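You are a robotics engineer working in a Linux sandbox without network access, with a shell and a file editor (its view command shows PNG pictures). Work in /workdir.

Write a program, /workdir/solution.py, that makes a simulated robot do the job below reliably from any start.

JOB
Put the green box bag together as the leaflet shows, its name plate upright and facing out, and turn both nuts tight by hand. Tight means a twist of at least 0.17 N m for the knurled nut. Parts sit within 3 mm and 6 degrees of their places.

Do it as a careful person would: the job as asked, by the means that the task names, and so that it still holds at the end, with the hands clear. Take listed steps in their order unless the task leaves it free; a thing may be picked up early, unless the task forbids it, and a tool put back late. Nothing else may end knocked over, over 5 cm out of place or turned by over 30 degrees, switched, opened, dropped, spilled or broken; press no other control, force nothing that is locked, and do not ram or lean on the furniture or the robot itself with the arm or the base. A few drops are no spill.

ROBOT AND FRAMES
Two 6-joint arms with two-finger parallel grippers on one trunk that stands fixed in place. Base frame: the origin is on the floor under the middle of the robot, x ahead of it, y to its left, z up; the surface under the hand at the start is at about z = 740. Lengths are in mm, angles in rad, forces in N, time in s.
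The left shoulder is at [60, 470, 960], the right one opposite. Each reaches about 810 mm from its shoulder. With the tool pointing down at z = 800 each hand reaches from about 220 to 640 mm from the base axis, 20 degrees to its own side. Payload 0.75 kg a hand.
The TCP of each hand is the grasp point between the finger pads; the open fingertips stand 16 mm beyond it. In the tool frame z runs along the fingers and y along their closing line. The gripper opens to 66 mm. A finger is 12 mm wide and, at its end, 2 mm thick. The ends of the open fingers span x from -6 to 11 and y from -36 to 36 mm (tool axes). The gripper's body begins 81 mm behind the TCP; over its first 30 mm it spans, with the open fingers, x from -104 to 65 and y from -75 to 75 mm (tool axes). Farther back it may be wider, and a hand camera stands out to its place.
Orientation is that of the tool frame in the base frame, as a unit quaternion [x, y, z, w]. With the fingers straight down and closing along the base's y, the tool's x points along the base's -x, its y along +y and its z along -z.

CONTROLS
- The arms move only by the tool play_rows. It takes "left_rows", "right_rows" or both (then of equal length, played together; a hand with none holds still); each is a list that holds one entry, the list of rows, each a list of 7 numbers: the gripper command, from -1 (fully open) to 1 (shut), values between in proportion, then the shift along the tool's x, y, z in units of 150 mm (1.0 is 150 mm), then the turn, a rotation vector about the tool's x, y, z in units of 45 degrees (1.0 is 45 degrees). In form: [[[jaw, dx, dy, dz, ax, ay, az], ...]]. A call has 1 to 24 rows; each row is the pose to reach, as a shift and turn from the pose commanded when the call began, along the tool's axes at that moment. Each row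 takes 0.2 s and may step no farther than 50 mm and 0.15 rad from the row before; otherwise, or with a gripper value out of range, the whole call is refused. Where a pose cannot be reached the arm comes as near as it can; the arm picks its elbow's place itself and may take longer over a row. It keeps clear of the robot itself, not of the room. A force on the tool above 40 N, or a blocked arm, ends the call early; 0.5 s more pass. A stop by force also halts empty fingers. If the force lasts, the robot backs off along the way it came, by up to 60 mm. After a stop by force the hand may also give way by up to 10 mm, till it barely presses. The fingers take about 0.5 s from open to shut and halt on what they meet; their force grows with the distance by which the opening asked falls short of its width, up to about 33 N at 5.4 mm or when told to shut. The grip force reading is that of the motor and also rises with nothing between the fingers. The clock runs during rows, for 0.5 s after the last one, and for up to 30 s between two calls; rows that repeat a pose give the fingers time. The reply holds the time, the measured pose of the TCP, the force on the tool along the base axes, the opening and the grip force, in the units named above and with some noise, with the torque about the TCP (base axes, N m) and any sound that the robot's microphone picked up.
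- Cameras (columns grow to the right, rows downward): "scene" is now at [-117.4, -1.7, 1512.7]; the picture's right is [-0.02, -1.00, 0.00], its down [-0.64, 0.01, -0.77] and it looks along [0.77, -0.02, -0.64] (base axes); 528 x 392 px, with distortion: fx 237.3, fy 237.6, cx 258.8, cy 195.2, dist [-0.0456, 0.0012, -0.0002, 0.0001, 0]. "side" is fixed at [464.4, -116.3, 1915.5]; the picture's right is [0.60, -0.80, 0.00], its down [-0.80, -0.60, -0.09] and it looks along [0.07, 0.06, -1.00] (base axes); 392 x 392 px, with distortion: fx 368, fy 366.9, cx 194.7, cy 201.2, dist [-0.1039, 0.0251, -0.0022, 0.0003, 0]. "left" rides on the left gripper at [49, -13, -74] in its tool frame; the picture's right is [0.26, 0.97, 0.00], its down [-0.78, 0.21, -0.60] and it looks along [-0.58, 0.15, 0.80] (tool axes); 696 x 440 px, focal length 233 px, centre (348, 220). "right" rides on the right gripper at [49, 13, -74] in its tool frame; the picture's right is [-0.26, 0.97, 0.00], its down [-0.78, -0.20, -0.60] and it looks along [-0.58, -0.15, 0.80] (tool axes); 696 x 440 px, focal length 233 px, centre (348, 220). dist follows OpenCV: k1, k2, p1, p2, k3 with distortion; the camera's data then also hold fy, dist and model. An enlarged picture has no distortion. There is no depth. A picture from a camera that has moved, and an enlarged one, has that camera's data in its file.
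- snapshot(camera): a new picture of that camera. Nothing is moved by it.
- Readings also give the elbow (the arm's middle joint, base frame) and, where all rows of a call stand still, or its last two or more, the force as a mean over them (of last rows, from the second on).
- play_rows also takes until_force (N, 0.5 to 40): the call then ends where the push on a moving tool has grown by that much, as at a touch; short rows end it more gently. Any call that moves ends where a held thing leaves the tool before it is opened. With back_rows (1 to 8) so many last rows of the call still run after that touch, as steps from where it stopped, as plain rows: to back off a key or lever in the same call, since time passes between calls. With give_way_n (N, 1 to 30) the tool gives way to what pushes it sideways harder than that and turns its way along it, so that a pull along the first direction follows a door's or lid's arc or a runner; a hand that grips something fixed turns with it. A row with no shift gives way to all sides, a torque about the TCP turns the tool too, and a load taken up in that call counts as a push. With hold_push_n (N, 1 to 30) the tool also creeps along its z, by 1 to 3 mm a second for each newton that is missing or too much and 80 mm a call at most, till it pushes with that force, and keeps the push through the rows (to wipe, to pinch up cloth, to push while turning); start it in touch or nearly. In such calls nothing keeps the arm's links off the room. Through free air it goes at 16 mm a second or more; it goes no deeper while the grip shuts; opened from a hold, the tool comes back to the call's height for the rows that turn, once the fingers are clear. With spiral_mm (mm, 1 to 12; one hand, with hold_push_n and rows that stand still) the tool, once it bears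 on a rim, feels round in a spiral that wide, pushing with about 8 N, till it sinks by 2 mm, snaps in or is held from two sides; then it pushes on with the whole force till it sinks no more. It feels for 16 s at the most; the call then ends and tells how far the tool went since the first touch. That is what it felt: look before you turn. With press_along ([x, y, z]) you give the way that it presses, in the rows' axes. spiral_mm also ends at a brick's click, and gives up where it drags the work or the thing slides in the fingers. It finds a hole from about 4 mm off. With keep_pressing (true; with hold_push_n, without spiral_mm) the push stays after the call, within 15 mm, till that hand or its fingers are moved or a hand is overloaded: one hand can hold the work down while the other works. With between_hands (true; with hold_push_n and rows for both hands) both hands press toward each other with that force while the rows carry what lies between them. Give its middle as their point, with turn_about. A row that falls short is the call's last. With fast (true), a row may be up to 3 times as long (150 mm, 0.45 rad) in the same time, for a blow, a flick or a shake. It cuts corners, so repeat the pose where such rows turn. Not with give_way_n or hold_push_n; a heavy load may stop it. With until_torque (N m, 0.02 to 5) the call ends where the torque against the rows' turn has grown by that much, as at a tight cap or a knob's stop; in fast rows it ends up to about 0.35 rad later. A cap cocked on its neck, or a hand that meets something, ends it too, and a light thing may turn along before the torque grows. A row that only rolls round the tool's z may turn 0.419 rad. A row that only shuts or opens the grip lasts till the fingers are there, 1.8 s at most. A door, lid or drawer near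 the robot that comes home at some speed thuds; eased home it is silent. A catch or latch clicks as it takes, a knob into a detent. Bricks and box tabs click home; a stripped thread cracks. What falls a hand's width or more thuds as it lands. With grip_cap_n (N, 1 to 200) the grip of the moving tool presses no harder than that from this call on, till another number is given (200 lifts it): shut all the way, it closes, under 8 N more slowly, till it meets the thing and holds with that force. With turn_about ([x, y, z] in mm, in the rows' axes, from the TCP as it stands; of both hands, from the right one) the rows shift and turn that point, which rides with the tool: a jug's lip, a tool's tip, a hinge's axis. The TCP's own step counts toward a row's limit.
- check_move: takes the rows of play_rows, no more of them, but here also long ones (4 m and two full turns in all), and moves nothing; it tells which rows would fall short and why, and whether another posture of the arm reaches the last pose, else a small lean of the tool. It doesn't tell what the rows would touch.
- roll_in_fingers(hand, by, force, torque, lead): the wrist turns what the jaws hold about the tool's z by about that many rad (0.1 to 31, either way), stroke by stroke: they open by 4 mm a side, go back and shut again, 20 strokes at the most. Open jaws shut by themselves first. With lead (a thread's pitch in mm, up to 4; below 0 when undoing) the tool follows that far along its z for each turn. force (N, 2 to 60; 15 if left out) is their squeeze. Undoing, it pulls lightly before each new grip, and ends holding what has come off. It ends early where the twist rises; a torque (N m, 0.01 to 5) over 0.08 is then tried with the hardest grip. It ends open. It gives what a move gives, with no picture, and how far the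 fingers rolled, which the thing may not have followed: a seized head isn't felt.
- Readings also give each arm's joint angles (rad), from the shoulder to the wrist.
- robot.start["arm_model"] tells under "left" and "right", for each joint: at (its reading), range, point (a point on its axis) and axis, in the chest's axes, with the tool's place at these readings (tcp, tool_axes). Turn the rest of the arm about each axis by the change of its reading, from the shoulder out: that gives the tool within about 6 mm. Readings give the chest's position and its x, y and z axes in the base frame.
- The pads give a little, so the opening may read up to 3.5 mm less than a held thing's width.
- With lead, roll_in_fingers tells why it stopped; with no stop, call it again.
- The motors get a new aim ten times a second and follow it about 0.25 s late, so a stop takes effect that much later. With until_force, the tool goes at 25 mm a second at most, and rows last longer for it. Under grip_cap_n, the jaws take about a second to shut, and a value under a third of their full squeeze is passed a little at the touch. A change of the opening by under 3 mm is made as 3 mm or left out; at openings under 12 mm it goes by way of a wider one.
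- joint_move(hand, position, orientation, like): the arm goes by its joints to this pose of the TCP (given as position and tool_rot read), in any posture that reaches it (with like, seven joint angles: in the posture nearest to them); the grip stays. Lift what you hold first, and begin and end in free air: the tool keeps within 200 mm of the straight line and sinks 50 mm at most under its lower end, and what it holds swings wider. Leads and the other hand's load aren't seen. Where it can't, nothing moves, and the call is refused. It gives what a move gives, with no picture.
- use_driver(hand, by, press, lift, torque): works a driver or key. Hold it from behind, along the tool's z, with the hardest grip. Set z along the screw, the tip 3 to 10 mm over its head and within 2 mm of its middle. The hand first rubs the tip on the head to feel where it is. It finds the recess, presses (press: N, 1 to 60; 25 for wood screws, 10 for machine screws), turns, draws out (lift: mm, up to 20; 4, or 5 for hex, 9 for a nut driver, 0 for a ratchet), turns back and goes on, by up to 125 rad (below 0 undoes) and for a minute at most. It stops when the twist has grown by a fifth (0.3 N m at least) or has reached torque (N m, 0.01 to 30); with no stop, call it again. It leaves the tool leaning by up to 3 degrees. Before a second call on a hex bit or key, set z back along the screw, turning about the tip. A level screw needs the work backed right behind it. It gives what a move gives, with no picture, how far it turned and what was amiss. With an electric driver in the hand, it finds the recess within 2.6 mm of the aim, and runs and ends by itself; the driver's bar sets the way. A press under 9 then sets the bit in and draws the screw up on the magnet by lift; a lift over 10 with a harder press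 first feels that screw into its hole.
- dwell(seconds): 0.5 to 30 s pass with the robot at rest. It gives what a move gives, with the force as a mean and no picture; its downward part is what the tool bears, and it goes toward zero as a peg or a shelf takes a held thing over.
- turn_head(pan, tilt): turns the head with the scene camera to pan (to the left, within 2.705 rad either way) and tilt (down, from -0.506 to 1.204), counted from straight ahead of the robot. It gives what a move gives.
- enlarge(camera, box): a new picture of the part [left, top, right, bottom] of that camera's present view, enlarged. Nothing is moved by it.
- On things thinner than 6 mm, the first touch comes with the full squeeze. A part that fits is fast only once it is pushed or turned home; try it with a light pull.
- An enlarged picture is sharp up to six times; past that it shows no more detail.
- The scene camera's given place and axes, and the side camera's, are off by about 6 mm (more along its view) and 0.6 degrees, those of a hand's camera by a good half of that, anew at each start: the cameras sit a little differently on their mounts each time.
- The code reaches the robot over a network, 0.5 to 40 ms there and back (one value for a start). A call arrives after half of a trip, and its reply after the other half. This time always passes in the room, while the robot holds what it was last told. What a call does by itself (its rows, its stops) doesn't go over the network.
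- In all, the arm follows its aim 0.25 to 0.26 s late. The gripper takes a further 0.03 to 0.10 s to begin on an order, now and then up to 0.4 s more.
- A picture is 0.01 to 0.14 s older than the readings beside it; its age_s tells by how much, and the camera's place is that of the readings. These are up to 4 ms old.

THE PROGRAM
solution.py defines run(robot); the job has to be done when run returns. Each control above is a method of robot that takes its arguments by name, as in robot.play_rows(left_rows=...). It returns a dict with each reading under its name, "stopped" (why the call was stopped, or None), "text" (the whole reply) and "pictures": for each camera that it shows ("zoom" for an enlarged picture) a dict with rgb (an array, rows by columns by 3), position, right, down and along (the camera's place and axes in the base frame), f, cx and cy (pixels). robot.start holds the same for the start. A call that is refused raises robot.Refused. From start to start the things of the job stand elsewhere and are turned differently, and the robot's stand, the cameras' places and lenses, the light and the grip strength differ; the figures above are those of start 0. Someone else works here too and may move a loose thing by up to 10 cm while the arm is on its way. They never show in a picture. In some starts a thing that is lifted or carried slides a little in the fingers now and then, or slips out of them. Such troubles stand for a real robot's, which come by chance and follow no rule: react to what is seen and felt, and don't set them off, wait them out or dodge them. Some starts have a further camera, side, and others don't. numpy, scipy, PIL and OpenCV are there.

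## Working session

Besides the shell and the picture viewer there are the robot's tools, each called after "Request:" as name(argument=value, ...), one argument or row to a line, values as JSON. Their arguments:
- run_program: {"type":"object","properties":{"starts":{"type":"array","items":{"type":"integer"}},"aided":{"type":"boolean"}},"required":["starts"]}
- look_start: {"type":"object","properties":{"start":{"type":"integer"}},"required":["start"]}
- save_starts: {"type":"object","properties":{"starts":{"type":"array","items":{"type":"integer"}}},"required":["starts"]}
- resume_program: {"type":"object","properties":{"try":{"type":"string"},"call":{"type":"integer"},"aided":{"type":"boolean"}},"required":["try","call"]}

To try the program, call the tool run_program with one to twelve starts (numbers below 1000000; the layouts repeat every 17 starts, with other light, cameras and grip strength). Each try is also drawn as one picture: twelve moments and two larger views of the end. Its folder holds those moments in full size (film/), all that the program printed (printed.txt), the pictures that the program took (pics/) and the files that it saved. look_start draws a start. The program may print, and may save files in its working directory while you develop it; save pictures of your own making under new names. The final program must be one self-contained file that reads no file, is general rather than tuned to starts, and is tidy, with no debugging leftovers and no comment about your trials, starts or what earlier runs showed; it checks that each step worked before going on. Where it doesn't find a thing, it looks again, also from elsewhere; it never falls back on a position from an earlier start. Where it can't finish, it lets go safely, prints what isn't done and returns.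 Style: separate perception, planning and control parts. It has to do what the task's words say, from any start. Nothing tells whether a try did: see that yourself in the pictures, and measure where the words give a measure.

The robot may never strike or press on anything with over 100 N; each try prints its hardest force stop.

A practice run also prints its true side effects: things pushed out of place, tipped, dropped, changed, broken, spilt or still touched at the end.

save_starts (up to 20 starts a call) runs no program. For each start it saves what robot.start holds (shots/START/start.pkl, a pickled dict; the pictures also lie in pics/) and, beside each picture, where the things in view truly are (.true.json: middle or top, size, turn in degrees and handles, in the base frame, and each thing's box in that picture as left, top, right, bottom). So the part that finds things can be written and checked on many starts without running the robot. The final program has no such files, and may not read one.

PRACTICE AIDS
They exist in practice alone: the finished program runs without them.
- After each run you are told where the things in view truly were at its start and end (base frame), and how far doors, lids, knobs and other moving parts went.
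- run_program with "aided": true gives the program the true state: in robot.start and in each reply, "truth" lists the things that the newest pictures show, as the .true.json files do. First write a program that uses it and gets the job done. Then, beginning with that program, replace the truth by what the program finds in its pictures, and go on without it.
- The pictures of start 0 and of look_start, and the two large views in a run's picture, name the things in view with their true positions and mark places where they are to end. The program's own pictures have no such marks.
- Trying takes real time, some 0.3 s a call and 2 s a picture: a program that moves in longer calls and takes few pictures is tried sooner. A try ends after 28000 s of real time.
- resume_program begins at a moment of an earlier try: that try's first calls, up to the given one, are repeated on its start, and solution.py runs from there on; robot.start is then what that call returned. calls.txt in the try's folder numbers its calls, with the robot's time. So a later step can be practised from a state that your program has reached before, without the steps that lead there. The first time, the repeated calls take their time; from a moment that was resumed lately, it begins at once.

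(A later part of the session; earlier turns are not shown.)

```bash
cd /workdir && cat src/g_search.py src/h_eyes.py
```

```text
# =============================================================================
# Perception: finding things on the table by colour and outline
# =============================================================================

WORK_AREA = np.array([[195.0, -560.0], [750.0, 560.0]])
MAYBE = 0.3
# Hue (degrees, as against the table's colour), its range, and the least strength of colour.
HUES = {"green": (152, 25, 0.2), "red": (-3, 20, 0.45), "brass": (72, 10, 0.3), "tan": (56, 9, 0.17),
        "amber": (47, 13, 0.42)}


def template(bodies, count=110):
    """Points just inside and a little outside the outer edges of some (shape, pose) bodies, with their materials."""
    columns = []
    for shape, place in bodies:
        inside, outside = (shape.at + way * unit(shape.n1 + shape.n2) for way in (-2.0, 5.0))
        hull = ConvexHull(shape.points).equations
        exposed = (outside @ hull[:, :3].T + hull[:, 3]).max(1) > 2
        telling = shape.trusted & (shape.outer < 0) & (shape.inner != MATERIAL["steel"])
        columns.append((apply(place, inside), apply(place, outside), shape.inner, shape.length * telling * (0.1 + exposed)))
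    inside, outside, materials, lengths = map(np.concatenate, zip(*columns))
    sums = np.cumsum(lengths / np.sqrt(np.bincount(materials, lengths)[materials] + 1e-9))
    pick = np.searchsorted(sums, (np.arange(count) + 0.5) / count * sums[-1])
    return inside[pick], outside[pick], materials[pick]


def likenesses(tones, table_tones):
    """For each material, how much a picture's tones look like it, going by tones that are mostly the table's."""
    tones = tones - np.median(table_tones[table_tones[:, 2] >= np.percentile(table_tones[:, 2], 40)], 0)
    hue, strength, dark = np.arctan2(tones[..., 1], tones[..., 0]), norm(tones[..., :2]), tones[..., 2] < -0.75
    maps = {name: np.exp(-0.5 * (wrapped(hue - middle * DEG) / (reach * DEG)) ** 4)
            * np.clip(2 * strength / least - 1.3, 0, 1) for name, (middle, reach, least) in HUES.items()}
    maps["brass"] = np.maximum(maps["brass"], (tones[..., 2] > -0.1) & (strength > 0.25) & (abs(hue - 1.6) < 0.45))
    maps["steel"] = np.clip((-tones[..., :2] @ (0.88, 0.47) - 0.018) / 0.035, 0, 1) * (tones[..., 1] < 0.04)
    maps["table"] = np.exp(-(strength / 0.075) ** 4) * ~dark * (1 - maps["steel"])
    maps["black"] = dark & (strength < 0.17)
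    return {MATERIAL[name]: values.astype(np.float32) for name, values in maps.items()}


class Sorted:
    """A picture sorted into materials. What is dark or taken up by a known body may hide anything."""

    def __init__(self, picture, eye, known):
        self.picture, self.eye = picture, eye
        table = picture.pixels(eye, box(*np.linspace(*WORK_AREA, 60).T, (TABLE,)))[None]
        maps = likenesses(tone(picture.smooth), tone(picture.colours(table))[picture.holds(table)])
        unknown = self._taken_up(known) | (maps[MATERIAL["black"]] > 0)
        self.maps = {material: np.where(unknown, np.float32(MAYBE), values) for material, values in maps.items()}

    def _taken_up(self, bodies):
        mask = np.zeros(self.picture.size[::-1], np.uint8)
        for shape, place in bodies:
            for corners in shape.corners:
                corners = apply(place, corners)
                if apply(inverse(self.eye), corners)[:, 2].min() > 20:
                    cv2.fillConvexPoly(mask, cv2.convexHull(self.picture.pixels(self.eye, corners).astype(np.int32)), 1)
        return cv2.dilate(mask, np.ones((5, 5), np.uint8)) > 0

    def likeness(self, material, points):
        """How likely the material is at a table (two axes) of points; below zero where they are out of view."""
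        pixels = self.picture.pixels(self.eye, points).astype(np.float32)
        values = cv2.remap(self.maps[material], pixels, None, cv2.INTER_LINEAR, borderMode=cv2.BORDER_REPLICATE)
        return np.where(self.picture.holds(pixels, 0), values, np.float32(-1))


class Overview:
    """Some pictures of the table, in which to try a thing at every place and turn."""

    CELL, BORDER = 3.0, 50

    def __init__(self, pictures, world, known):
        self.views = [Sorted(picture, world.place(picture.camera), world.bodies(known)) for picture in pictures]
        low, high = WORK_AREA[0] - self.BORDER * self.CELL, WORK_AREA[1] + self.BORDER * self.CELL
        self.grid = np.stack(np.meshgrid(*map(np.arange, low, high, [self.CELL] * 2), indexing="ij"), -1)
        self.levels = {}

    def _likeness(self, material, points):
        values = np.max([view.likeness(material, points) for view in self.views], 0)
        return np.where(values < 0, np.float32(MAYBE), values)

    def _level(self, material, z):
        if (material, z) not in self.levels:
            points = np.dstack([self.grid, np.full(self.grid.shape[:2], TABLE + z)])
            self.levels[material, z] = self._likeness(material, points)
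        return self.levels[material, z]

    def score(self, body):
        """How much of a body shows at its place; well under MAYBE means that it isn't there."""
        points, _, materials = template([body])
        return sum(self._likeness(m, points[None, materials == m]).sum() for m in set(materials)) / len(points)

    def matches(self, bodies, turns, most=3):
        """The best (score, pose) for a group of bodies that stands on the table, at one of the turns."""
        inside, outside, materials = template(bodies)
        rows, columns = np.array(self.grid.shape[:2]) - 2 * self.BORDER
        scores = np.zeros((len(turns), rows, columns), np.float32)
        for points, weight in ((outside, -0.5), (inside, 1.0)):
            levels = [self._level(m, 3 * round(z / 3)) for m, z in zip(materials, points[:, 2])]
            for score, yaw in zip(scores, turns):
                cells = np.round((points @ rot_z(yaw).T)[:, :2] / self.CELL).astype(int) + self.BORDER
                score += weight / len(points) * sum(level[i:i + rows, j:j + columns] for level, (i, j) in zip(levels, cells))
        found = []
        for _ in range(most):
            k, i, j = np.unravel_index(scores.argmax(), scores.shape)
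            at = self.grid[i + self.BORDER, j + self.BORDER]
            found.append((scores[k, i, j], pose((*at, TABLE), rot_z(turns[k]))))
            scores[:, max(i - 6, 0):i + 7, max(j - 6, 0):j + 7] = 0
        return [(score, place) for score, place in found if score > 0.25]


def guesses(overview, name, load):
    """Poses that the colours suggest for a thing that carries a load of parts, best first."""
    kind, found = kind_of(name), []
    loads = [(kind_of(part).shape, offset) for part, offset in load.items()
             if name != "bag" or part in ("rim", "handle")]
    on_stands = [shift(z=offsets[name][2, 3]) for offsets in STOCK.values() if name in offsets]
    for rest in kind.rests + on_stands:
        period = 360 / len(kind.alike) if rest[2, 2] > 0.9 else 360
        turns = [0.0] if kind.is_round else np.arange(0, period, 4) * DEG
        found += [(score - 0.12 * (rest[2, 2] < 0.9), place @ rest)
                  for score, place in overview.matches([(kind.shape, rest)] + loads, turns)]
    return sorted(found, key=lambda guess: -guess[0])[:5]


# =============================================================================
# Perception: finding a part that may lie anyhow
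# =============================================================================

class Evidence:
    """Where a picture shows each material and the known things don't account for it (up to 1), and where they do
    account for what it shows (down to -1)."""

    STEP = 2

    def __init__(self, picture, world):
        self.picture, self.eye = picture, world.place(picture.camera)
        grid = np.dstack(np.meshgrid(*(np.arange(0, n, self.STEP) for n in picture.size)))
        self.rays = np.dstack([(grid - picture.centre) / picture.f, np.ones(grid.shape[:2])]) @ self.eye[:3, :3].T
        origin, bodies = self.eye[:3, 3], [body for body in world.in_the_way(picture.camera, None) if body[0] is not SHADE]
        depth, expected = (a.reshape(grid.shape[:2]) for a in cast(bodies, origin, self.rays.reshape(-1, 3))[:2])
        to_table = (TABLE - origin[2]) / np.minimum(self.rays[..., 2], -1e-3)
        spots = (origin + self.rays * to_table[..., None])[..., :2]
        bare = np.isinf(depth) & ((spots > WORK_AREA[0] - 20) & (spots < WORK_AREA[1])).all(-1)
        self.depth = np.minimum(depth, to_table).astype(np.float32)
        self.scale = picture.f / self.STEP / np.median(to_table)
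        tones = tone(picture.colours(grid))
        maps = likenesses(tones, tones[bare] if bare.sum() > 300 else tones.reshape(-1, 3))
        looks = maps | {MATERIAL["steel"]: 1.0}
        known = np.max([self._spread(expected == m, 2.5) * looks[m] for m in np.unique(expected)], 0)
        maps[MATERIAL["glass"]] = np.maximum(known, 0.4)
        maps[MATERIAL["steel"]] = np.maximum(0.7 * known, maps[MATERIAL["steel"]])
        sharp = np.array([(maps.get(m, known) - known) * (bare | np.isfinite(depth)) for m in MATERIAL.values()])
        sharp = np.array([np.minimum(values, cv2.medianBlur(values, 3)) for values in sharp.astype(np.float32)])
        self.maps = {reach: np.array([cv2.GaussianBlur(self._spread(values, reach), (0, 0), max(reach * self.scale, 0.6))
                                      for values in sharp]) for reach in (3.0, 1.2, 0.0)}

    def _spread(self, values, reach):
        size = 2 * round(reach * self.scale) + 1
        return cv2.dilate(values.astype(np.float32), cv2.getStructuringElement(cv2.MORPH_ELLIPSE, (size, size)))

    def score(self, places, skin, reach):
        """How well some poses of a skin cover what is unaccounted for; about 1 if all of it is in plain view."""
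        points, normals, materials = skin
        seen = (inverse(self.eye) @ places).astype(np.float32)
        at = points.astype(np.float32) @ seen[:, :3, :3].transpose(0, 2, 1) + seen[:, None, :3, 3]
        facing = -np.einsum("npk,npk->np", normals.astype(np.float32) @ seen[:, :3, :3].transpose(0, 2, 1), at) / norm(at)
        depth, (rows, columns) = np.maximum(at[..., 2], 1), self.depth.shape
        u, v = ((at[..., k] / depth * self.picture.f + self.picture.centre[k]) / self.STEP + 0.5 for k in (0, 1))
        inside = (u > 0) & (u < columns) & (v > 0) & (v < rows) & (depth > 20)
        cell = np.where(inside, v.astype(int) * columns + u.astype(int), 0)
        values = self.maps[reach].reshape(len(MATERIAL), -1)[materials, cell]
        return 4 * np.mean(values * np.maximum(facing, 0) * (inside & (depth < self.depth.ravel()[cell] + 6)), 1)


@lru_cache(None)
def skin_of(kind):
    points, normals, materials = kind.shape.skin(260 if kind is KINDS["mirror"] else 160)
    if kind is KINDS["mirror"]:
        materials = np.where((np.abs(points - kind.shape.middle)[:, ::2] < GLASS).all(1), MATERIAL["glass"], materials)
    return points, normals, materials


def on_table(shape, places, height=0.0):
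    """The poses raised or lowered until the shape's lowest point is at a height over the table."""
    places = places.copy()
    places[..., 2, 3] = TABLE + height - (places[..., 2, :3] @ shape.hull.T).min(-1)
    return places


def height_of(shape, places):
    return places[..., 2, 3] - on_table(shape, places)[..., 2, 3]


class PoseSearch:
    """Tries a part in all poses against the evidence of some pictures, not far from where it was last known."""

    def __init__(self, name, views, near):
        self.kind, self.views, self.near = kind_of(name), views, near
        self.shape, self.skin, self.rng = self.kind.shape, skin_of(self.kind), np.random.default_rng(0)

    def middles(self, places):
        return places[..., :3, :3] @ self.shape.middle + places[..., :3, 3]

    def score(self, places, reach=0.0):
        flat = places.reshape(-1, 4, 4)
        total = np.concatenate([sum(view.score(part, self.skin, reach) for view in self.views)
                                for part in np.array_split(flat, len(flat) // 2000 + 1)])
        far = np.maximum(norm((self.middles(flat) - self.near)[:, :2]) - 150, 0)
        return (total - far / 2000 - np.minimum(height_of(self.shape, flat), 30) / 200).reshape(places.shape[:-2])

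    def _seeds(self, view, count):
        """Poses that put some point of the part on a telling pixel; most of them rest on the table."""
        rng, (points, _, materials) = self.rng, self.skin
        material = np.bincount(materials[materials != MATERIAL["glass"]]).argmax()
        chances = np.maximum(view.maps[0.0][material] - 0.2, 1e-9).ravel().astype(float)
        rays = view.rays.reshape(-1, 3)[rng.choice(len(chances), count, p=chances / chances.sum())]
        tilts = rng.normal(size=(count, 3)) * rng.choice([0, 0, 0.15, 0.4, 2], count)[:, None]
        places = np.array(self.kind.rests)[rng.integers(len(self.kind.rests), size=count)]
        places[:, :3, :3] = (Rotation.from_rotvec(np.outer(rng.uniform(0, 2 * np.pi, count), UP))
                             * Rotation.from_rotvec(tilts)).as_matrix() @ places[:, :3, :3]
        places = on_table(self.shape, places, rng.uniform(0, 125, count) * (rng.random(count) < 0.25))
        offsets = np.einsum("nij,nj->ni", places[:, :3, :3], rng.choice(points[materials == material], count))
        ways = (places[:, 2, 3] + offsets[:, 2] - view.eye[2, 3]) / np.minimum(rays[:, 2], -1e-3)
        places[:, :3, 3] = view.eye[:3, 3] + rays * ways[:, None] - offsets
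        return places

    def _distinct(self, places, most, reach, apart):
        """The best of the poses that differ from each other by more than some mm."""
        places = places[np.argsort(-self.score(places, reach))[:1500]]
        axis = np.outer((0, 1), self.shape.high * UP)
        marks = axis if self.kind.is_round else box(*zip(self.shape.low, self.shape.high))
        outline = np.array([(places @ alike)[:, :3] @ np.c_[marks, np.ones(len(marks))].T for alike in self.kind.alike])
        left, picked = np.ones(len(places), bool), []
        while left.any() and len(picked) < most:
            picked.append(left.argmax())
            left &= np.linalg.norm(outline - outline[0, picked[-1]], axis=2).max(2).min(0) > apart
        return places[picked]

    def climb(self, places, reach, size, rounds, level=False):
        """Improves each pose by random steps of about a size (mm) that shrink; level: only along the table."""
        ways = np.r_[1, 1, 1 - level, np.r_[1 - level, 1 - level, 1] / np.clip(self.shape.high[0], 8, 45)]
        for size in size * np.geomspace(1, 0.4, rounds):
            steps = self.rng.normal(size=(len(places), 36, 6)) * size * ways * (self.rng.random((len(places), 36, 6)) < 0.6)
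            steps[:, 0] = 0
            trials = np.repeat(places[:, None], 36, 1)
            turns = Rotation.from_rotvec(steps[..., 3:].reshape(-1, 3)).as_matrix().reshape(-1, 36, 3, 3)
            trials[..., :3, :3] = turns @ trials[..., :3, :3]
            trials[..., :3, 3] += self.middles(places)[:, None] + steps[..., :3] - self.middles(trials)
            trials = on_table(self.shape, trials, np.maximum(height_of(self.shape, trials), 0))
            places = trials[np.arange(len(places)), self.score(trials, reach).argmax(1)]
        return places

    def best(self, most=4):
        """The poses that fit best, however the part may be supported."""
        size = min(norm(self.shape.high - self.shape.low) / 14, 8)
        places = np.vstack([self._seeds(view, 16000 // len(self.views)) for view in self.views])
        places = self.climb(self._distinct(places, 50, 3.0, 2 * size), 3.0, size, 7)
        places = self.climb(self._distinct(places, 20, 1.2, 1.5 * size), 1.2, size / 2, 9)
        places = self.climb(self._distinct(places, 10, 0.0, size), 0.0, size / 4, 12)
        return self._distinct(places, most, 0.0, 1.5 * size)


# =============================================================================
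# Perception: which way up a flat part is
# =============================================================================

class Face:
    """The face of a flat part that is turned to a camera, as a table of log brightness: rows z, columns x. flips
    tells the two ways that the part may truly lie if this is its front: as in the table, or upside down."""

    def __init__(self, picture, world, name, xs, zs):
        kind, eye = kind_of(name), world.place(picture.camera)
        view = apply(inverse(world.place(name)), eye[:3, 3]) - kind.shape.middle
        self.is_front = view[1] < 0
        self.flips = kind.flips[:2] if self.is_front else kind.flips[2:]
        points = apply(world.place(name) @ self.flips[0], np.dstack(np.broadcast_arrays(xs, kind.shape.low[1], zs[:, None])))
        pixels = picture.pixels(eye, points)
        hidden = cast(world.in_the_way(picture.camera, name), eye[:3, 3], points.reshape(-1, 3) - eye[:3, 3])[0] < 1
        self.clear = picture.holds(pixels) & ~hidden.reshape(points.shape[:2])
        self.tones = tone(picture.colours(pixels))[..., 2]
        self.detail = picture.f * abs(view[1]) / (view @ view)  # pixels to the mm


def strokes(values):
    return cv2.GaussianBlur(values, (0, 0), 0.8) - cv2.GaussianBlur(values, (0, 0), 3.5, sigmaY=0.8)


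def lettering_fit(tones, clear):
    """The best correlation of some tones with the lettering, which may be a little off their middle."""
    model = strokes(np.repeat(LETTERING, 2, 0))
    found, weights = -strokes(np.ascontiguousarray(tones)) * clear, np.ascontiguousarray(clear, np.float32)
    product, power, model_power = (cv2.matchTemplate(a, b, cv2.TM_CCORR) for a, b in (
        (found, model), (found ** 2, np.ones_like(model)), (weights, model ** 2)))
    return (product / np.sqrt(np.maximum(power * model_power, 1e-9))).max()


def read_lettering(picture, world, name):
    """The flip that the plate's pose needs (None if the picture doesn't tell), and whether that settles it."""
    face = Face(picture, world, name, np.arange(-21.25, 21.5, 0.5), np.arange(22.75, 9, -0.5))
    clear = cv2.erode(face.clear.astype(np.uint8), np.ones((5, 11), np.uint8)) > 0
    if face.detail < 0.7 or clear[8:20].mean() < 0.3:
        return None, False
    fits = np.array([lettering_fit(face.tones[::way, ::way], clear[::way, ::way]) for way in BOTH])
    if fits.max() > 0.6 and np.ptp(fits) > 0.15:
        return face.flips[fits.argmax()], True
    blank = fits.max() < 0.45 and clear.mean() > 0.6 and strokes(face.tones)[clear].std() < 0.012
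    return kind_of(name).flips[2] if blank and face.is_front else None, False


def read_flare(picture, world, name):
    """The same for a divider, whose groove flares at the top: there the groove's sides lie farther out."""
    face = Face(picture, world, name, np.arange(-8, 8.1, 0.25), np.arange(89, 0.9, -0.5))
    if face.detail < 1.8 or not face.clear[[0, 20, -21, -1]].all():
        return None, False
    slopes, flares = np.gradient(face.tones, axis=1), []
    for rows in (slopes, slopes[::-1]):
        end, plain = rows[1:4].mean(0), rows[12:20].mean(0)
        flares.append(sum((np.roll(end, -way * 5) - end)[side] @ plain[side] / (plain[14:51] @ plain[14:51])
                          for way, side in ((-1, slice(14, 28)), (1, slice(37, 51)))))
    return (face.flips[np.argmax(flares)], True) if np.ptp(flares) > 0.25 else (None, False)


READERS = {"plate": read_lettering, "divider 1": read_flare, "divider 2": read_flare}


# =============================================================================
# Perception: taking pictures and keeping the world up to date
# =============================================================================

SLIDES = spread(3, 0, 0, 2), spread(18, 0, 0, 10)
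SLIPS = np.array([1.5, 0.3, 1.5, 0.02, 0.04, 0.02]), np.array([5, 0.5, 5, 0.03, 0.15, 0.03])


class Eyes:
    def __init__(self, link, world, pictures):
        self.link, self.world = link, world
        self.whole = {camera: Picture(camera, pictures[camera]) for camera in ("scene", *HANDS)}

    def picture(self, camera, points=None, margin=8.0):
        """A new picture, enlarged as far as the points and a margin (mm) round them allow."""
        whole = self.whole[camera]
        eye = self.world.place(whole.camera)
        low, size = np.zeros(2), whole.size
        if points is not None:
            depth = apply(inverse(eye), points)[:, 2]
            pixels = whole.pixels(eye, points)
            seen = (depth > 20) & whole.holds(pixels, -60)
            if seen.any():
                border = (margin * whole.f / depth[seen])[:, None]
                corners = np.clip([(pixels[seen] - border).min(0), (pixels[seen] + border).max(0)], 0, whole.size)
                size = whole.size * np.clip(((corners[1] - corners[0]) / whole.size).max(), 1 / 6, 1)
                low = np.clip(corners.mean(0) - size / 2, 0, whole.size - size)
        if size[0] > 0.9 * whole.size[0]:
            return Picture(camera, self.link.call("snapshot", camera=camera)["pictures"][camera])
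        reply = self.link.call("enlarge", camera=camera, box=np.r_[low, low + size].tolist())
        return Picture(camera, reply["pictures"]["zoom"])

    def outline(self, names):
        return np.vstack([apply(place, shape.cloud) for shape, place in self.world.bodies(names)])

    def _track(self, picture, name):
        """Measures a thing. If it doesn't fit well where it was, it may have slid: on the table, or in the fingers."""
        world, parent = self.world, self.world.parent[name]
        if parent in HANDS:
            slides, about = SLIPS, world.place(parent) @ pose(PAD)
        else:
            slides, about = () if parent == "bag" else SLIDES, pose(world.place(name)[:3, 3])
        start = world.snapshot()
        share = world.measure(picture, name)
        best = share or 0.0, world.snapshot()
        for slide in slides:
            if share is None or best[0] > 0.8:
                break
            world.restore(start)
            world.shake(parent if parent in STOCK else name, slide * [1, 1, 1, 1, 1, not kind_of(name).is_round], about)
            wider = world.measure(picture, name) or 0.0
            if wider > max(best[0] + 0.08, 0.72):
                best = wider, world.snapshot()
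        world.restore(best[1])
        return best[0] >= ENOUGH_EDGES

    def look(self, camera, names, points=None, also=()):
        """Measures the things, and in passing some more, in one picture; returns those that were seen."""
        doubt = max(np.sqrt(np.trace(self.world.doubt(camera + " camera", name)[:3, :3])) for name in names)
        picture = self.picture(camera, self.outline(names) if points is None else points, 6 + 3 * doubt)
        seen = {name for name in names if self._track(picture, name)}
        return seen | {name for name in also if (self.world.measure(picture, name) or 0) >= ENOUGH_EDGES}

    def _confirm(self, camera, name, place):
        """Takes a closer picture of a guess, and keeps it if the edges bear it out."""
        world, saved = self.world, self.world.snapshot()
        world.put(name, place, spread(4, 0.1, 0.1, 0.1 if kind_of(name).is_round else 3))
        telling = list(world.load_of(name)) if name in STOCK else []
        if self.look(camera, [*telling, name]) & set(telling or [name]):
            return True
        world.restore(saved)
        return False

    def _search(self, camera, pictures):
        """Searches some pictures of the table for all that isn't known."""
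        world = self.world
        for name in THINGS:
            if not world.knows(name) and not world.in_bag(name):
                overview = Overview(pictures, world, world.things())
                any(self._confirm(camera, name, place) for _, place in guesses(overview, name, world.load_of(name)))

    def _gone(self, pictures, name):
        others = [thing for thing in self.world.things() if thing not in (name, *self.world.load_of(name))]
        return Overview(pictures, self.world, others).score(self.world.bodies([name])[0]) < 0.22

    def review_table(self):
        """Looks over the table with the scene camera, and searches for what has moved or is missing."""
        world = self.world
        pictures = [self.picture("scene", np.vstack([box((215, 750), ys, (TABLE,)), box((720,), ys, (TABLE + 90,))]), 0)
                    for ys in ((-20, 520), (-520, 20))]
        gone = [name for name in world.things() if world.parent[name] in (None, *STOCK) and self._gone(pictures, name)]
        for name in {world.parent[name] or name for name in gone}:
            world.forget(name)
        self._search("scene", pictures)

    def look_about(self, hand):
        """Measures all that a hand's camera shows, which also teaches the arm's errors, and searches for the rest."""
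        picture = self.picture(hand)
        for name in [hand, *self.world.things()]:
            if name not in STOCK:
                self.world.measure(picture, name)
        self._search(hand, [picture])
```

```bash
cd /workdir && cat src/i_planning.py src/j_plans.py
```

```text
# =============================================================================
# Planning: keeping clear of things
# =============================================================================

CLEARANCE = 24.0
BACK_OF_TABLE = np.array([(780, y, z) for y in range(-350, 351, 10) for z in range(740, 1001, 20)], float)


class Surroundings:
    """What one arm must keep clear of, as points."""

    def __init__(self, world, hand, leave_out=(), other_rolls=(0.0,)):
        self.world, self.hand = world, hand
        self.held = [(kind_of(name).shape, world.relative(hand, name)) for name in world.riding_on(hand)]
        bodies = world.bodies([name for name in world.things()
                               if name not in leave_out and name not in world.riding_on(hand)])
        tool = world.place(other(hand))
        bodies += arm_bodies(other(hand), world.joints[other(hand)], tool)[1:] + finger_bodies(tool, WIDEST)
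        bodies += [(HAND_BODY, tool @ pose(axes=rot_z(roll))) for roll in other_rolls]
        self.things = np.vstack([apply(place, shape.cloud) for shape, place in bodies] + [BACK_OF_TABLE])

    def _distance(self, bodies, points, within):
        for shape, place in bodies:
            middle, radius = apply(place, (shape.low + shape.high) / 2), norm(shape.high - shape.low) / 2
            near = points[(np.abs(points - middle) < radius + within).all(1)]
            within = shape.distance(apply(inverse(place), near), within)
        return within

    def finger_room(self, tool, gap):
        return self._distance(finger_bodies(tool, gap), self.things, 30.0)

    def body_room(self, tool, q):
        """Room round the hand's body and the forearm; the robot's base plate asks for more than things do."""
        bodies = arm_bodies(self.hand, q, tool)[:2]
        corners = apply(tool, HAND_BODY.points)
        over_plate = np.maximum(corners[:, 0] - BASE_PLATE.high[0], corners[:, 2] - BASE_PLATE.high[2]).min()
        return min(self._distance(bodies, self.things, 40.0), corners[:, 2].min() - TABLE, over_plate - 5)

    def load_room(self, tool):
        return self._distance([(shape, tool @ local) for shape, local in self.held], self.things, 40.0)

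    def cost(self, tool, gap, finger_room=2.0):
        """What speaks against having the tool here; infinite if it can't be."""
        q = self.world.joints_for(self.hand, tool)
        in_joints = room_in_joints(q)
        if in_joints < 0 or apply(tool, FINGER_TIP)[:, 2].min() < TABLE - 1.5:
            return np.inf
        fingers = self.finger_room(tool, gap)
        body = self.body_room(tool, q) if fingers >= finger_room else 0
        if body < 7:
            return np.inf
        return 6 * max(0.25 - in_joints, 0) + max(25 - body, 0) / 8 + max(6 - fingers, 0) / 8 + 0.05 * abs(q[5])

    def reaches(self, tool):
        return room_in_joints(self.world.joints_for(self.hand, tool)) >= 0

    def _raised(self, tool, by):
        """Joint angles for the tool raised, and drawn in or out as far as its reach asks."""
        inward = unit((SHOULDER[self.hand] - tool[:3, 3] + TOOL_LENGTH * tool[:3, 2]) * [1, 1, 0])
        choices = (self.world.joints_for(self.hand, pose(by * UP + way * inward) @ tool)
                   for way in (0, *range(8, 160, 8), *range(-15, -150, -15)))
        return next((q for q in choices if room_in_joints(q) >= 0), None)

    def _room(self, tool, q, gap):
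        """The least room round the hand and its load."""
        points = np.vstack([apply(tool @ local, shape.points) for shape, local in self.held]
                           + [tool[None, :3, 3] + 16 * tool[:3, 2]])
        over_plate = np.maximum(points[:, 0] - BASE_PLATE.high[0], points[:, 2] - BASE_PLATE.high[2]).min()
        return min(self.finger_room(tool, gap), self.body_room(tool, q), self.load_room(tool), over_plate,
                   points[:, 2].min() - TABLE)

    def _tightness(self, path, gap):
        """By how much (mm) a path comes closer to things than it should; near its ends it may be as close as they."""
        joints = np.vstack([np.linspace(a, b, int(np.abs(b - a).max() / 0.05) + 2) for a, b in zip(path, path[1:])])
        tools = [self.world.tool_at(self.hand, q) for q in joints]
        room = np.array([self._room(tool, q, gap) for tool, q in zip(tools, joints)])
        wanted = np.full(len(room), CLEARANCE)
        for end in (0, -1):
            way = np.array([norm((tool[:3, 3] - tools[end][:3, 3])[:2]) for tool in tools])
            wanted = np.minimum(wanted, min(room[end], CLEARANCE) - 4 + 0.5 * way)
        return (wanted - room).max()

    def _lowest(self, tool, gap):
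        """How low the tool can come straight down from a pose."""
        while self.reaches(raised(tool, -8)):
            spare = self._room(tool, self.world.joints_for(self.hand, tool), gap) - CLEARANCE - 2
            if spare < 2:
                break
            tool = raised(tool, -spare)
        return tool[2, 3]

    def _lowered(self, up, down, gap):
        """The way between two upright legs, as low as things allow."""
        tools = [self.world.tool_at(self.hand, q)
                 for q in np.linspace(up[-1], down[0], int(np.abs(down[0] - up[-1]).max() / 0.04) + 2)]
        way = np.r_[0, np.cumsum([max(norm(s[:3]), 120 * norm(s[3:])) for s in map(step_between, tools, tools[1:])])]
        legs = [[(q, self.world.tool_at(self.hand, q)[2, 3]) for q in leg] for leg in (up, down)]
        lowest = np.array([self._lowest(tool, gap) for tool in tools])
        lowest[[0, -1]] = np.maximum(lowest[[0, -1]], (legs[0][0][1], legs[1][-1][1]))
        levels = (lowest - 2 * np.maximum(np.abs(way - way[:, None]) - 15, 0)).max(1)
        return ([q for q, z in legs[0] if z <= levels[0]]
                + [self.world.joints_for(self.hand, raised(tool, min(z - tool[2, 3], 0))) for tool, z in zip(tools, levels)]
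                + [q for q, z in legs[1] if z <= levels[-1]])

    def route(self, goal, gap):
        """Joint angles that lead to a pose: straight up, over everything, and straight down. A load is kept as
        low as things allow, so that a fall does little harm."""
        ends = (self.world.place(self.hand), self.world.joints[self.hand]), (goal, self.world.joints_for(self.hand, goal))
        best = np.inf, None, None
        for level in max(tool[2, 3] for tool, _ in ends) + np.arange(0, 260, 30):
            legs = [[q] + [self._raised(tool, by) for by in np.linspace(0, level - tool[2, 3], 6)[1:]] for tool, q in ends]
            up, down = ([q for q in leg if q is not None] for leg in (legs[0], legs[1][::-1]))
            best = min(best, (self._tightness(up + down, gap), up, down), key=lambda way: way[0])
            if best[0] <= 0:
                break
        tightness, up, down = best
        if self.held:
            low = self._lowered(up, down, gap)
            if self._tightness(low, gap) <= max(tightness, 0) + 3:
                return low
        return up + down


# =============================================================================
# Planning: which hand takes a part, how, and where to
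# =============================================================================

LIFT = 28.0
FINGER_PLAY = 1.2


class Grip:
    """A way to hold a part: the tool's pose in the part's frame. A nut is held close to the wrist's own axis."""

    def __init__(self, pinch, lean, flipped, on_axis):
        corner_drop = 5 * (abs(np.cos(lean)) + abs(np.sin(lean)) - 1)
        pad = PAD * [0.3, 1, 1] if on_axis else PAD
        self.tool = (pinch.frame @ shift(z=-corner_drop) @ pose(axes=rot_y(lean) @ rot_z(np.pi * flipped))
                     @ pose(-pad))
        self.pinch, self.lean, self.width = pinch, abs(lean), pinch.width
        self.opening, self.parting = min(pinch.width + 20, WIDEST), min(pinch.width + 10, WIDEST)


@lru_cache(None)
def all_grips(name):
    shape = kind_of(name).shape
    grips = [Grip(pinch, lean, flipped, name.startswith("nut") and lean == 0) for pinch in kind_of(name).pinches
             for lean in np.r_[-50:51:5] * DEG for flipped in (0, 1)]
    return [grip for grip in grips if HAND_BODY.distance(apply(inverse(grip.tool), shape.cloud), 10) > 7]


def slant(tool):
    return np.arccos(np.clip(-tool[2, 2], -1, 1))


def seat_of(world, name):
    """Where a part belongs, going by what it slides into."""
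    seats = [world.place(host) @ inverse(SEATS.get(host, np.eye(4))) @ SEATS[name] for host in fit_of(name).hosts]
    return nudged(seats[0], step_between(seats[0], seats[-1]) / 2)


def ways_round(name):
    """The turns that make no difference to a part."""
    kind = kind_of(name)
    return [pose(axes=rot_z(a)) for a in np.arange(12) * 30 * DEG] if kind.is_round else kind.alike


def lead_in(name, turned, corner):
    """Poses of a part, as against its seat, that bring it in. A snug part dips one lower corner in on a slant, until
    that lies against the wall, and comes upright as it sinks; so it finds its way from 2 mm off."""
    fit, half = fit_of(name), kind_of(name).shape.high
    toward, snug = fit.snug * np.array([*corner, 0]), fit.snug.sum()
    drop = 5.5 if snug == 2 else 6.5
    tilt = np.array([-toward[1] * drop / (2 * half[1]), toward[0] * drop / (2 * half[0]), 0])
    stages = [(-3.1, -3, 1), (2.1, 7.5, 1)] + [(2.0, 12.5, 0.9)] * int(snug == 2) + [(0.5, drop * snug + 9, 0)]
    return [pose(toward * (half + aside) + (0, fit.bias, fit.entry - depth), turn(share * tilt))
            @ pose(-toward * half) @ turned for aside, depth, share in stages[:None if snug else 2]]


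class Carry:
    """A hand, its grip, and where the part is to go: a pose on the table, or a turn in its seat."""

    def __init__(self, cost=np.inf, hand=None, grip=None, goal=None):
        self.cost, self.hand, self.grip, self.goal = cost, hand, grip, goal


class Planner:
    """Plans for one part."""

    def __init__(self, world, name, banned=()):
        self.world, self.name, self.banned = world, name, banned
        self.around = {hand: Surroundings(world, hand, [name, *world.riding_on(name)]) for hand in HANDS}

    def _cost(self, hand, tool, gap, rise, finger_room=2.0):
        """Of having the tool here, if it can also rise from here."""
        top = raised(tool, rise)
        if norm(apply(top, (0, 0, -TOOL_LENGTH)) - SHOULDER[hand]) > 615 or not self.around[hand].reaches(top):
            return np.inf
        return self.around[hand].cost(tool, gap, finger_room)

    def picks(self, place, wanted=lambda grip: True):
        """The ways to take the part from a place, the most upright grips first: (least cost, hand, grip)."""
        grips = [(grip.pinch.cost + (max(grip.lean, slant(place @ grip.tool)) / (20 * DEG)) ** 2, grip)
                 for grip in all_grips(self.name) if wanted(grip) and slant(place @ grip.tool) < 51 * DEG]
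        return [(cost, hand, grip) for cost, grip in sorted(grips, key=lambda pair: pair[0])
                for hand in HANDS if (hand, grip) not in self.banned]

    def _pick_cost(self, hand, grip, place):
        return self._cost(hand, place @ grip.tool, grip.opening, 50)

    def release_height(self, hand, tool, gap):
        """How far above its seat the part has to be let go, for the fingers to stay clear."""
        fit = fit_of(self.name)
        heights = np.arange(fit.last, np.clip(fit.entry - 12, 1, 30), 1.5)
        return next((h for h in heights if min(self.around[hand].finger_room(raised(tool, h), g)
                                               for g in (gap - 10, gap)) >= FINGER_PLAY), None)

    def seating(self, hand, grip, in_hand=None):
        """The best way round to bring the part to its seat."""
        best, seat, rise = Carry(), seat_of(self.world, self.name), fit_of(self.name).entry + LIFT
        for turned in ways_round(self.name):
            tool = seat @ turned @ (grip.tool if in_hand is None else in_hand)
            if slant(tool) < 53 * DEG and self.around[hand].reaches(raised(tool, rise)):
                height = self.release_height(hand, tool, grip.parting)
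                if height is not None:
                    cost = self._cost(hand, raised(tool, height), grip.parting, rise - height, FINGER_PLAY) + height / 10
                    best = min(best, Carry(cost, hand, grip, turned), key=lambda carry: carry.cost)
        return best

    def to_seat(self, place):
        def fits(grip):
            return grip.pinch.steady and (grip.lean == 0 or not self.name.startswith("nut"))

        best, seat = Carry(), seat_of(self.world, self.name)
        hands = [hand for hand in HANDS if norm((seat[:3, 3] - SHOULDER[hand])[:2]) < 580]
        for least, hand, grip in self.picks(place, fits):
            if least > best.cost - 0.5:
                break
            cost = least + self._pick_cost(hand, grip, place) if hand in hands else np.inf
            if cost < best.cost - 0.5:
                carry = self.seating(hand, grip)
                carry.cost += cost
                best = min(best, carry, key=lambda one: one.cost)
        return best

    def _feasible_picks(self, place):
        found = [(least + self._pick_cost(hand, grip, place), hand, grip) for least, hand, grip in self.picks(place)]
        return sorted((pick for pick in found if pick[0] < np.inf), key=lambda pick: pick[0])

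    def _to_place(self, picks, goal, limit=np.inf):
        best = Carry()
        for cost, hand, grip in picks:
            if cost > min(best.cost, limit) - 0.5:
                break
            if slant(goal @ grip.tool) < 51 * DEG:
                carry = Carry(cost + self._cost(hand, goal @ grip.tool, grip.parting, 50), hand, grip, goal)
                best = min(best, carry, key=lambda one: one.cost)
        return best

    def room_at(self, goal):
        return kind_of(self.name).shape.distance(apply(inverse(goal), self.around["left"].things), 60.0)

    def to_one_of(self, goals):
        """The best carry to the first of the goals that is free and within reach."""
        picks = self._feasible_picks(self.world.place(self.name))
        carries = (self._to_place(picks, goal) for goal in goals if self.room_at(goal) > 15)
        return next((carry for carry in carries if carry.hand), Carry())

    def relay(self, keep_clear=None):
        """A carry to a free place on the table from which the part can go to its seat."""
        place, seat = self.world.place(self.name), seat_of(self.world, self.name)[:3, 3]
        picks, best, hits = self._feasible_picks(place), Carry(), 0
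        handy = np.array([400.0, 240.0 * np.sign(seat[1] if abs(seat[1]) > 60 else place[1, 3]), TABLE])
        spots = box(range(260, 580, 35), range(-420, 421, 35), (TABLE,))
        for spot in spots[np.argsort(norm(spots - handy))]:
            goals = [pose(spot, rot_z(yaw)) for yaw in np.arange(12) * 30 * DEG]
            carries = [self._to_place(picks, goal, best.cost) for goal in goals
                       if self.room_at(goal) > 35 and not (keep_clear and keep_clear(self.name, goal))]
            for carry in sorted(carries, key=lambda one: one.cost)[:1 if kind_of(self.name).is_round else 4]:
                if carry.cost < best.cost:
                    carry.cost += self.to_seat(carry.goal).cost
                    best, hits = min(best, carry, key=lambda one: one.cost), hits + (carry.cost < np.inf)
            if hits >= 5:
                break
        return best


def pressing_pose(world, hand, name, spots):
    """The best pose in which a hand's shut fingertips touch one of some spots on a part, clear of the other hand
    however that rolls; and its cost."""
    around = Surroundings(world, hand, [name, "bag"], np.arange(12) * 30 * DEG)
    tips = pose(-FINGER_TIP[:4].mean(0) * [1, 0, 1])
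    tools = [pose(spot, rot_x(-SIDE[hand] * lean) @ pointing_down(yaw)) @ tips for spot in apply(world.place(name), spots)
             for lean in np.r_[0:21:10] * DEG for yaw in np.arange(12) * 30 * DEG]
    costs = [around.cost(raised(tool, 5), 0, 3.0) + slant(tool) for tool in tools]
    return min(costs), tools[np.argmin(costs)]


def steadying_pose(world, hand, nut):
    """The best pose in which a hand holds the handle's arch on the side that is far from a nut, clear of the other
    hand however that rolls; and its cost."""
    around = Surroundings(world, hand, ["handle"], np.arange(12) * 30 * DEG)
    away, crown = -np.sign(world.relative("handle", nut)[0, 3]), next(p for p in KINDS["handle"].pinches if p.steady)
    tools = [world.place("handle") @ shift(z=3.3) @ pose(axes=rot_y(away * along)) @ shift(z=-3.3) @ grip.tool
             for along in np.r_[20:41:10] * DEG for grip in all_grips("handle") if grip.pinch is crown]
    costs = [around.cost(tool, WIDEST) + slant(tool) if around.reaches(raised(tool, 50)) else np.inf for tool in tools]
    return min(costs), tools[np.argmin(costs)]
```

```bash
cd /workdir && cat src/k_control.py; sed -n 1,200p src/l_hands.py
```

```text
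# =============================================================================
# Control: the arms
# =============================================================================

class Setback(Exception):
    """A move or a step didn't work out."""


class Link:
    """Calls the robot, and hands each reply's readings to the world."""

    def __init__(self, robot, world):
        self.robot, self.world, self.last = robot, world, robot.start
        self._read(robot.start)

    def _read(self, reply):
        self.last = reply
        for hand in HANDS:
            q = np.delete(reply[hand + "_joint angles"], 2)
            slope = jacobian(hand, q)[:3]
            miss = reply[hand + "_position"] - forward(hand, q)[:3, 3]
            q = q + slope.T @ np.linalg.solve(slope @ slope.T + 150 ** 2 * np.eye(3), miss)
            self.world.read(hand, q, reply[hand + "_finger_gap"])

    def call(self, control, **arguments):
        try:
            reply = getattr(self.robot, control)(**arguments)
        except self.robot.Refused as refusal:
            raise Setback(f"{control} was refused: {refusal}") from refusal
        if "left_joint angles" in reply:
            self._read(reply)
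        return reply


class Arm:
    """The joints stop short of their command by their friction. That is made up for, and a pose is met best when
    every joint comes in from the same side each time."""

    FRICTION = np.array([2.3, 14, 4.5, 2.7, 2, 3.4]) / 1000
    RUN_UP = np.array([16, 20, 12, 22, 14, 22]) / 1000
    EASE_IN = (0.3, 0.55, 0.75, 0.88, 0.96, 1.0)

    def __init__(self, link, world, hand):
        self.link, self.world, self.hand = link, world, hand
        self.command, self.opening = world.joints[hand], WIDEST
        self.sag, self.side = np.array([0, 18, 7, 0, 2, 0]) / 1000, np.ones(6)

    @property
    def tool(self):
        return self.world.place(self.hand)

    @property
    def gap(self):
        return self.world.gap[self.hand]

    @property
    def twist(self):
        """The torque with which the wrist, pointing down, turns clockwise."""
        return self.link.last[self.hand + "_moment"][2]

    def _rows(self, commands):
        start = inverse(forward(self.hand, self.command))
        steps = [step_between(np.eye(4), start @ forward(self.hand, q)) for q in commands]
        jaw = 1 - 2 * self.opening / WIDEST
        return {self.hand + "_rows": [[[jaw, *(s[:3] / 150).tolist(), *(s[3:] / (45 * DEG)).tolist()] for s in steps]]}

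    def _play(self, commands, **options):
        for first in range(0, len(commands), 24):
            part = commands[first:first + 24]
            reply = self.link.call("play_rows", **self._rows(part), **options)
            self.command = part[-1]
            if reply["stopped"] or np.abs(self.world.joints[self.hand] - self.command).max() > 0.15:
                self.command = self.world.joints[self.hand]
                raise Setback(f"the {self.hand} arm was stopped: {reply['stopped']}")

    def _aim(self):
        """The joint angles that the present command is meant to give."""
        return self.command + self.sag - self.FRICTION * self.side

    def _commands(self, joints):
        """Commands that bring the joints to these angles one after another, in spite of sag and friction."""
        commands, before = [], self._aim()
        for q in joints:
            turning = (q - before) * self.side < -0.002
            self.side = np.where(turning, -self.side, self.side)
            before = np.where((q - before) * self.side > 0, q, before)
            commands.append(q - self.sag + self.FRICTION * self.side)
        return commands

    def _learn(self, rate):
        self.sag = self.sag + rate * (self.world.joints[self.hand] - self._aim())

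    def _paced(self, path, pace):
        """Rows along a path of joint angles, starting and ending gently."""
        fine = np.vstack([np.linspace(a, b, int(np.abs(b - a).max() / 0.04) + 2) for a, b in zip(path, path[1:])])
        tools = [forward(self.hand, q) for q in fine]
        steps = np.array([step_between(a, b) for a, b in zip(tools, tools[1:])])
        time = np.r_[0, np.cumsum(np.maximum(norm(steps[:, :3]), 290 * norm(steps[:, 3:])) / pace + 1e-9)]
        count = int(np.ceil(time[-1])) + 2
        rates = np.minimum(np.minimum(np.arange(1, count + 1), np.arange(count, 0, -1)), 3)
        rates = rates if 3 * time[-1] <= 1.05 * rates.sum() else np.insert(rates, count // 2, 3)
        at = np.cumsum(rates) / rates.sum() * time[-1]
        return list(np.array([np.interp(at, time, joint) for joint in fine.T]).T)

    def follow(self, path, pace=30.0, free=True):
        self._play(self._commands(self._paced(path, pace)))
        if free:
            self._learn(0.6)

    def line(self, *goals, pace=8.0):
        """Goes straight to one pose after another."""
        start = self.world.tool_at(self.hand, self._aim())
        tools = [start]
        for a, b in zip((start, *goals), goals):
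            step = step_between(a, b)
            count = int(max(norm(step[:3]), 200 * norm(step[3:])) / 15) + 1
            tools += [nudged(a, step * (k + 1) / count) for k in range(count)]
        self.follow([self.world.joints_for(self.hand, tool) for tool in tools], pace, free=False)

    def sink(self, goal):
        """Goes straight down to a pose, and makes up for it where the joints stop a little short."""
        self.line(goal, pace=5)
        for _ in range(2):
            if 1.2 < self.tool[2, 3] - goal[2, 3] < 6:
                self._learn(0.8)
                self.line(goal, pace=5)

    def rise(self, by, pace=8.0):
        self.line(raised(self.world.tool_at(self.hand, self._aim()), by), pace=pace)

    def press(self, force, level):
        """Sinks in small steps until the tool is down at a level and pushes with a force; tells whether it does."""
        for _ in range(25):
            push = self.link.last[self.hand + "_ft_force"][2]
            if push > force * (1 if self.tool[2, 3] < level + 2.5 else 2.5):
                return True
            self.rise(-1.5, 1.5)
        return False

    def rolled_to(self, angle):
        """The roll that brings the wrist to an angle from the middle of its range."""
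        return angle + SIDE[self.hand] * self.command[5]

    def roll(self, angle, sink=0.0, step=0.14, **options):
        """Turns the tool about its own axis, sinking a little on the way; tells whether it got all the way round."""
        change = np.linalg.solve(jacobian(self.hand, self._aim()), [0, 0, -sink, 0, 0, 0])
        change[5] -= SIDE[self.hand] * angle
        count = int(abs(angle) / step) + 1
        commands = self.command + np.outer(np.arange(1, count + 1) / count, change)
        slack = (self.world.joints[self.hand] - self.command) * [1, 1, 1, 1, 1, 0]
        try:
            for part in np.array_split(commands, int(abs(angle) / 2.9) + 1):
                self._play(part, **options)
        except Setback:
            self._play([self.command - slack])
            return False
        return True

    def unwind(self):
        """Takes the twist off the wrist."""
        self._play([np.r_[self.command[:5], self.world.joints[self.hand][5]]] * 2)

    def travel(self, goal):
        self.follow(Surroundings(self.world, self.hand).route(goal, max(self.gap, self.opening)))

    def jump(self, q):
        """Goes by its joints through free air; this also tells the robot the command outright."""
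        tool = forward(self.hand, q)
        self.link.call("joint_move", hand=self.hand, position=tool[:3, 3].tolist(),
                       orientation=Rotation.from_matrix(tool[:3, :3]).as_quat().tolist(), like=np.insert(q, 2, 0).tolist())
        self.command = q

    def miss(self, goal, points, along):
        """How far points that ride on the tool are from where they should be: across a direction, and along it."""
        off = apply(self.tool, points) - apply(goal, points)
        return norm(off - np.outer(off @ along, along)).max(), np.abs(off @ along).max()

    def settle(self, goal, points, along, tolerance, tries=10):
        """Comes in along a direction, again and again, until the points (tool frame) are where the goal has them."""
        q = self.world.joints_for(self.hand, goal)
        back = self.world.joints_for(self.hand, pose(-12 * along) @ goal)
        side = np.where(q - back < -0.003, -1.0, 1.0)
        run_up = back - side * self.RUN_UP
        for k in range(tries):
            self._play(self._commands(self._paced([self._aim(), back], 20) + [run_up]
                                      + [run_up + (q - run_up) * share for share in self.EASE_IN]))
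            across, short = self.miss(goal, points, along)
            self._learn(0.85 if across > 2 or short > 3 else 0.4)
            if max(across / tolerance, short / 1.2) < 1 + 0.1 * k:
                return True
        return False

    def open_to(self, opening):
        self.opening = min(opening, WIDEST)
        self._play([self.command] * 3)

    def shut(self, force):
        self.opening = 0.0
        self._play([self.command] * 5, grip_cap_n=force)


# =============================================================================
# Control: what a hand does with a part
# =============================================================================

HOME = {hand: backward(hand, pose((200, 620 * side, 1050), pointing_down(0.3 * side))) for hand, side in SIDE.items()}
GENTLE_GRIP, TURNING_GRIP, FULL_GRIP = 9, 15, 200


class Hand:
    def __init__(self, link, world, eyes, name):
        self.link, self.world, self.eyes, self.name = link, world, eyes, name
        self.arm, self.part, self.grip = Arm(link, world, name), None, None

    def at_home(self):
        return np.abs(self.world.joints[self.name] - HOME[self.name]).max() < 0.1

    def park(self):
        if not self.at_home():
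            self.arm.travel(self.world.tool_at(self.name, HOME[self.name]))
            self.arm.jump(HOME[self.name])

    def tool_for(self, place):
        """The tool's pose that has the held part at a place."""
        return place @ inverse(self.world.relative(self.name, self.part))

    def underside(self):
        """The held part's lower corners, in the tool frame."""
        shape = kind_of(self.part).shape
        return apply(self.world.relative(self.name, self.part), box(*zip(shape.low[:2], shape.high[:2]), (0,)))

    def see(self, name, also=()):
        if name not in self.eyes.look(self.name, [name], also=also):
            raise Setback(f"the {self.name} hand doesn't see the {name}")

    def holds(self, grip):
        return grip.width - 4.5 - 10 * grip.pinch.soft < self.arm.gap < grip.width + 2.5 and self.arm.gap > 1

    def check_hold(self):
        if not self.holds(self.grip):
            raise Setback(f"the {self.name} hand has no proper hold of the {self.part}")

    def _lift(self):
        """How high a part is lifted before it goes anywhere; the bag droops in the fingers."""
        return LIFT + (22 if self.part == "bag" else 4)

    def _check_load(self):
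        self.check_hold()
        if self.part != "bag":
            self.see(self.part)

    def _note_hold(self):
        """The pads have centred the part and squared it up."""
        frame = self.world.relative(self.name, self.part) @ self.grip.pinch.frame
        across = frame[:3, 1] * np.sign(frame[1, 1])
        squared = pose(frame[:3, 3] * [1, 0, 1], turn(np.cross(across, Y)) @ frame[:3, :3])
        self.world.put(self.part, squared @ inverse(self.grip.pinch.frame), np.full(6, 1e-3), self.name)
        self.world.shake(self.part, np.array([1.2, 0.4, 1.0, 0.015, 0.025, 0.015]), self.arm.tool @ pose(PAD))
        if self.grip.pinch.soft:
            self.world.shapes[self.part] = lining_shape(round(2 * self.arm.gap + 2) / 2)

    def take(self, part, grip):
        world, arm = self.world, self.arm

        def tool(height=0.0):
            return raised(world.place(part) @ grip.tool, height)

        shape = kind_of(part).shape
        depth = apply(world.place(part), shape.points)[:, 2].max() - apply(tool(), FINGER_TIP)[:, 2].min()
        planned = world.place(part)
        arm.open_to(WIDEST)
        arm.travel(tool(depth + 25))
        self.see(part)
        if norm(step_between(planned, world.place(part))[:3]) > 12:
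            raise Setback(f"the {part} has been moved")
        arm.open_to(grip.opening)
        for _ in range(3):
            arm.settle(tool(depth + 4), FINGER_TIP[:4], -UP, 0.8)
            self.see(part)
            miss = arm.miss(tool(depth + 4), FINGER_TIP[:4], -UP)[0]
            if miss < 1.2:
                break
        if miss > 3:
            raise Setback(f"the {self.name} hand doesn't get to the {part}")
        arm.sink(tool())
        arm.shut(GENTLE_GRIP if grip.pinch.soft else FULL_GRIP)
        self.part, self.grip = part, grip
        self.check_hold()
        self._note_hold()
        arm.line(raised(tool(), self._lift()), pace=6)
        self._check_load()

    def release(self, opening):
        self.arm.open_to(opening)
        self.world.shapes[self.part], self.part = kind_of(self.part).shape, None

    def withdraw(self, part):
        """Rises until the fingers are clear of a part."""
        top = apply(self.world.place(part), kind_of(part).shape.points)[:, 2].max()
        tips = apply(self.arm.tool, FINGER_TIP)[:, 2].min()
        self.arm.line(raised(self.arm.tool, max(top - tips, 0) + 20))
        self.arm.open_to(WIDEST)

    def set_down(self, goal):
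        part = self.part
        self.arm.travel(self.tool_for(raised(goal, self._lift())))
        self._check_load()
        self.arm.settle(self.tool_for(raised(goal, self._lift() - 25)), self.underside(), -UP, 2.0, tries=4)
        self.arm.line(self.tool_for(raised(goal, -1.5)), pace=3)
        place = self.world.place(part)
        self.release(self.grip.parting)
        self.world.put(part, pose((*place[:2, 3], TABLE), rot_z(yaw_of(place))), spread(2.5, 0.1, 0.1, 1.5))
        self.withdraw(part)
        self.eyes.look(self.name, [part])

    def press_on(self, part, spots, force):
        """Presses on a part with shut fingertips, and stays there."""
        cost, tool = pressing_pose(self.world, self.name, part, spots)
        if cost == np.inf:
            raise Setback(f"the {self.name} hand has no room to press on the {part}")
        self.arm.shut(GENTLE_GRIP)
        self.arm.travel(raised(tool, 45))
        self.arm.settle(raised(tool, 25), FINGER_TIP[:4], -UP, 1.0, tries=5)
        self.arm.sink(raised(tool, 3))
        if not self.arm.press(force, tool[2, 3]):
            raise Setback(f"the {self.name} hand doesn't meet the {part}")

    def steady_bag(self, nut):
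        """Takes hold of the bag by its handle, on the side that is far from a nut."""
        cost, tool = steadying_pose(self.world, self.name, nut)
        if cost == np.inf:
            raise Setback(f"the {self.name} hand has no room to hold the bag")
        aim = inverse(self.world.place("handle")) @ tool
        self.arm.open_to(WIDEST)
        self.arm.travel(raised(tool, 50))
        self.see("handle", also=["bag"])
        self.arm.settle(raised(self.world.place("handle") @ aim, 12), FINGER_TIP[:4], -UP, 1.0, tries=5)
        self.arm.sink(self.world.place("handle") @ aim)
        self.arm.shut(GENTLE_GRIP)
        if not 8 < self.arm.gap < 17:
            raise Setback(f"the {self.name} hand has no proper hold of the handle")

    def back_off(self):
        """After a setback: gets clear of things. A part that has left the fingers counts as lost."""
        if self.part and not self.holds(self.grip):
            self.world.forget(self.part)
            self.release(min(self.arm.gap + 12, WIDEST))
        elif not self.part and self.arm.opening == 0 and self.arm.gap > 3:
            self.arm.open_to(self.arm.gap + 12)
        if not self.at_home():
            self.park()
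        if not self.part:
            self.arm.open_to(WIDEST)


# =============================================================================
# Control: putting a part in
# =============================================================================

class Insertion:
    """Brings the part that a hand holds to its seat."""

    def __init__(self, hand):
        self.hand, self.arm, self.world, self.eyes = hand, hand.arm, hand.world, hand.eyes
        self.part, self.fit, self.turned = hand.part, fit_of(hand.part), np.eye(4)

    def tool(self, height):
        return self.hand.tool_for(raised(seat_of(self.world, self.part), height) @ self.turned)

    def height(self):
        """How far the held part is above its seat."""
        return apply(inverse(seat_of(self.world, self.part)) @ self.arm.tool, self.hand.underside())[:, 2].mean()

    def sight(self):
        """Measures the held part and what it goes into."""
        self.hand.check_hold()
        shape = kind_of(self.part).shape
        mouth = apply(raised(seat_of(self.world, self.part), self.fit.entry),
                      box(*zip(shape.low[:2] - 15, shape.high[:2] + 15), (0,)))
        points = np.vstack([self.eyes.outline([self.part]), mouth])
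        names = list(dict.fromkeys(["bag", *self.fit.hosts, self.part]))
        seen = self.eyes.look("scene", names, points) | self.eyes.look(self.hand.name, names, points)
        if not {self.part, "bag"} <= seen:
            raise Setback(f"the {self.part} and the bag are not both in sight")

    def line_up(self, stages):
        """Brings the held part to the first of some tool poses by sight, coming in toward the second."""
        for _ in range(4):
            start, end = stages()[:2]
            along = unit(step_between(start, end)[:3])
            self.arm.settle(start, self.hand.underside(), along, 0.6)
            self.sight()
            across, short = self.arm.miss(stages()[0], self.hand.underside(), along)
            if across < 0.9 and short < 1.6:
                break
        if across > 3:
            raise Setback(f"the {self.part} can't be lined up with its place")

    def after_touch(self):
```

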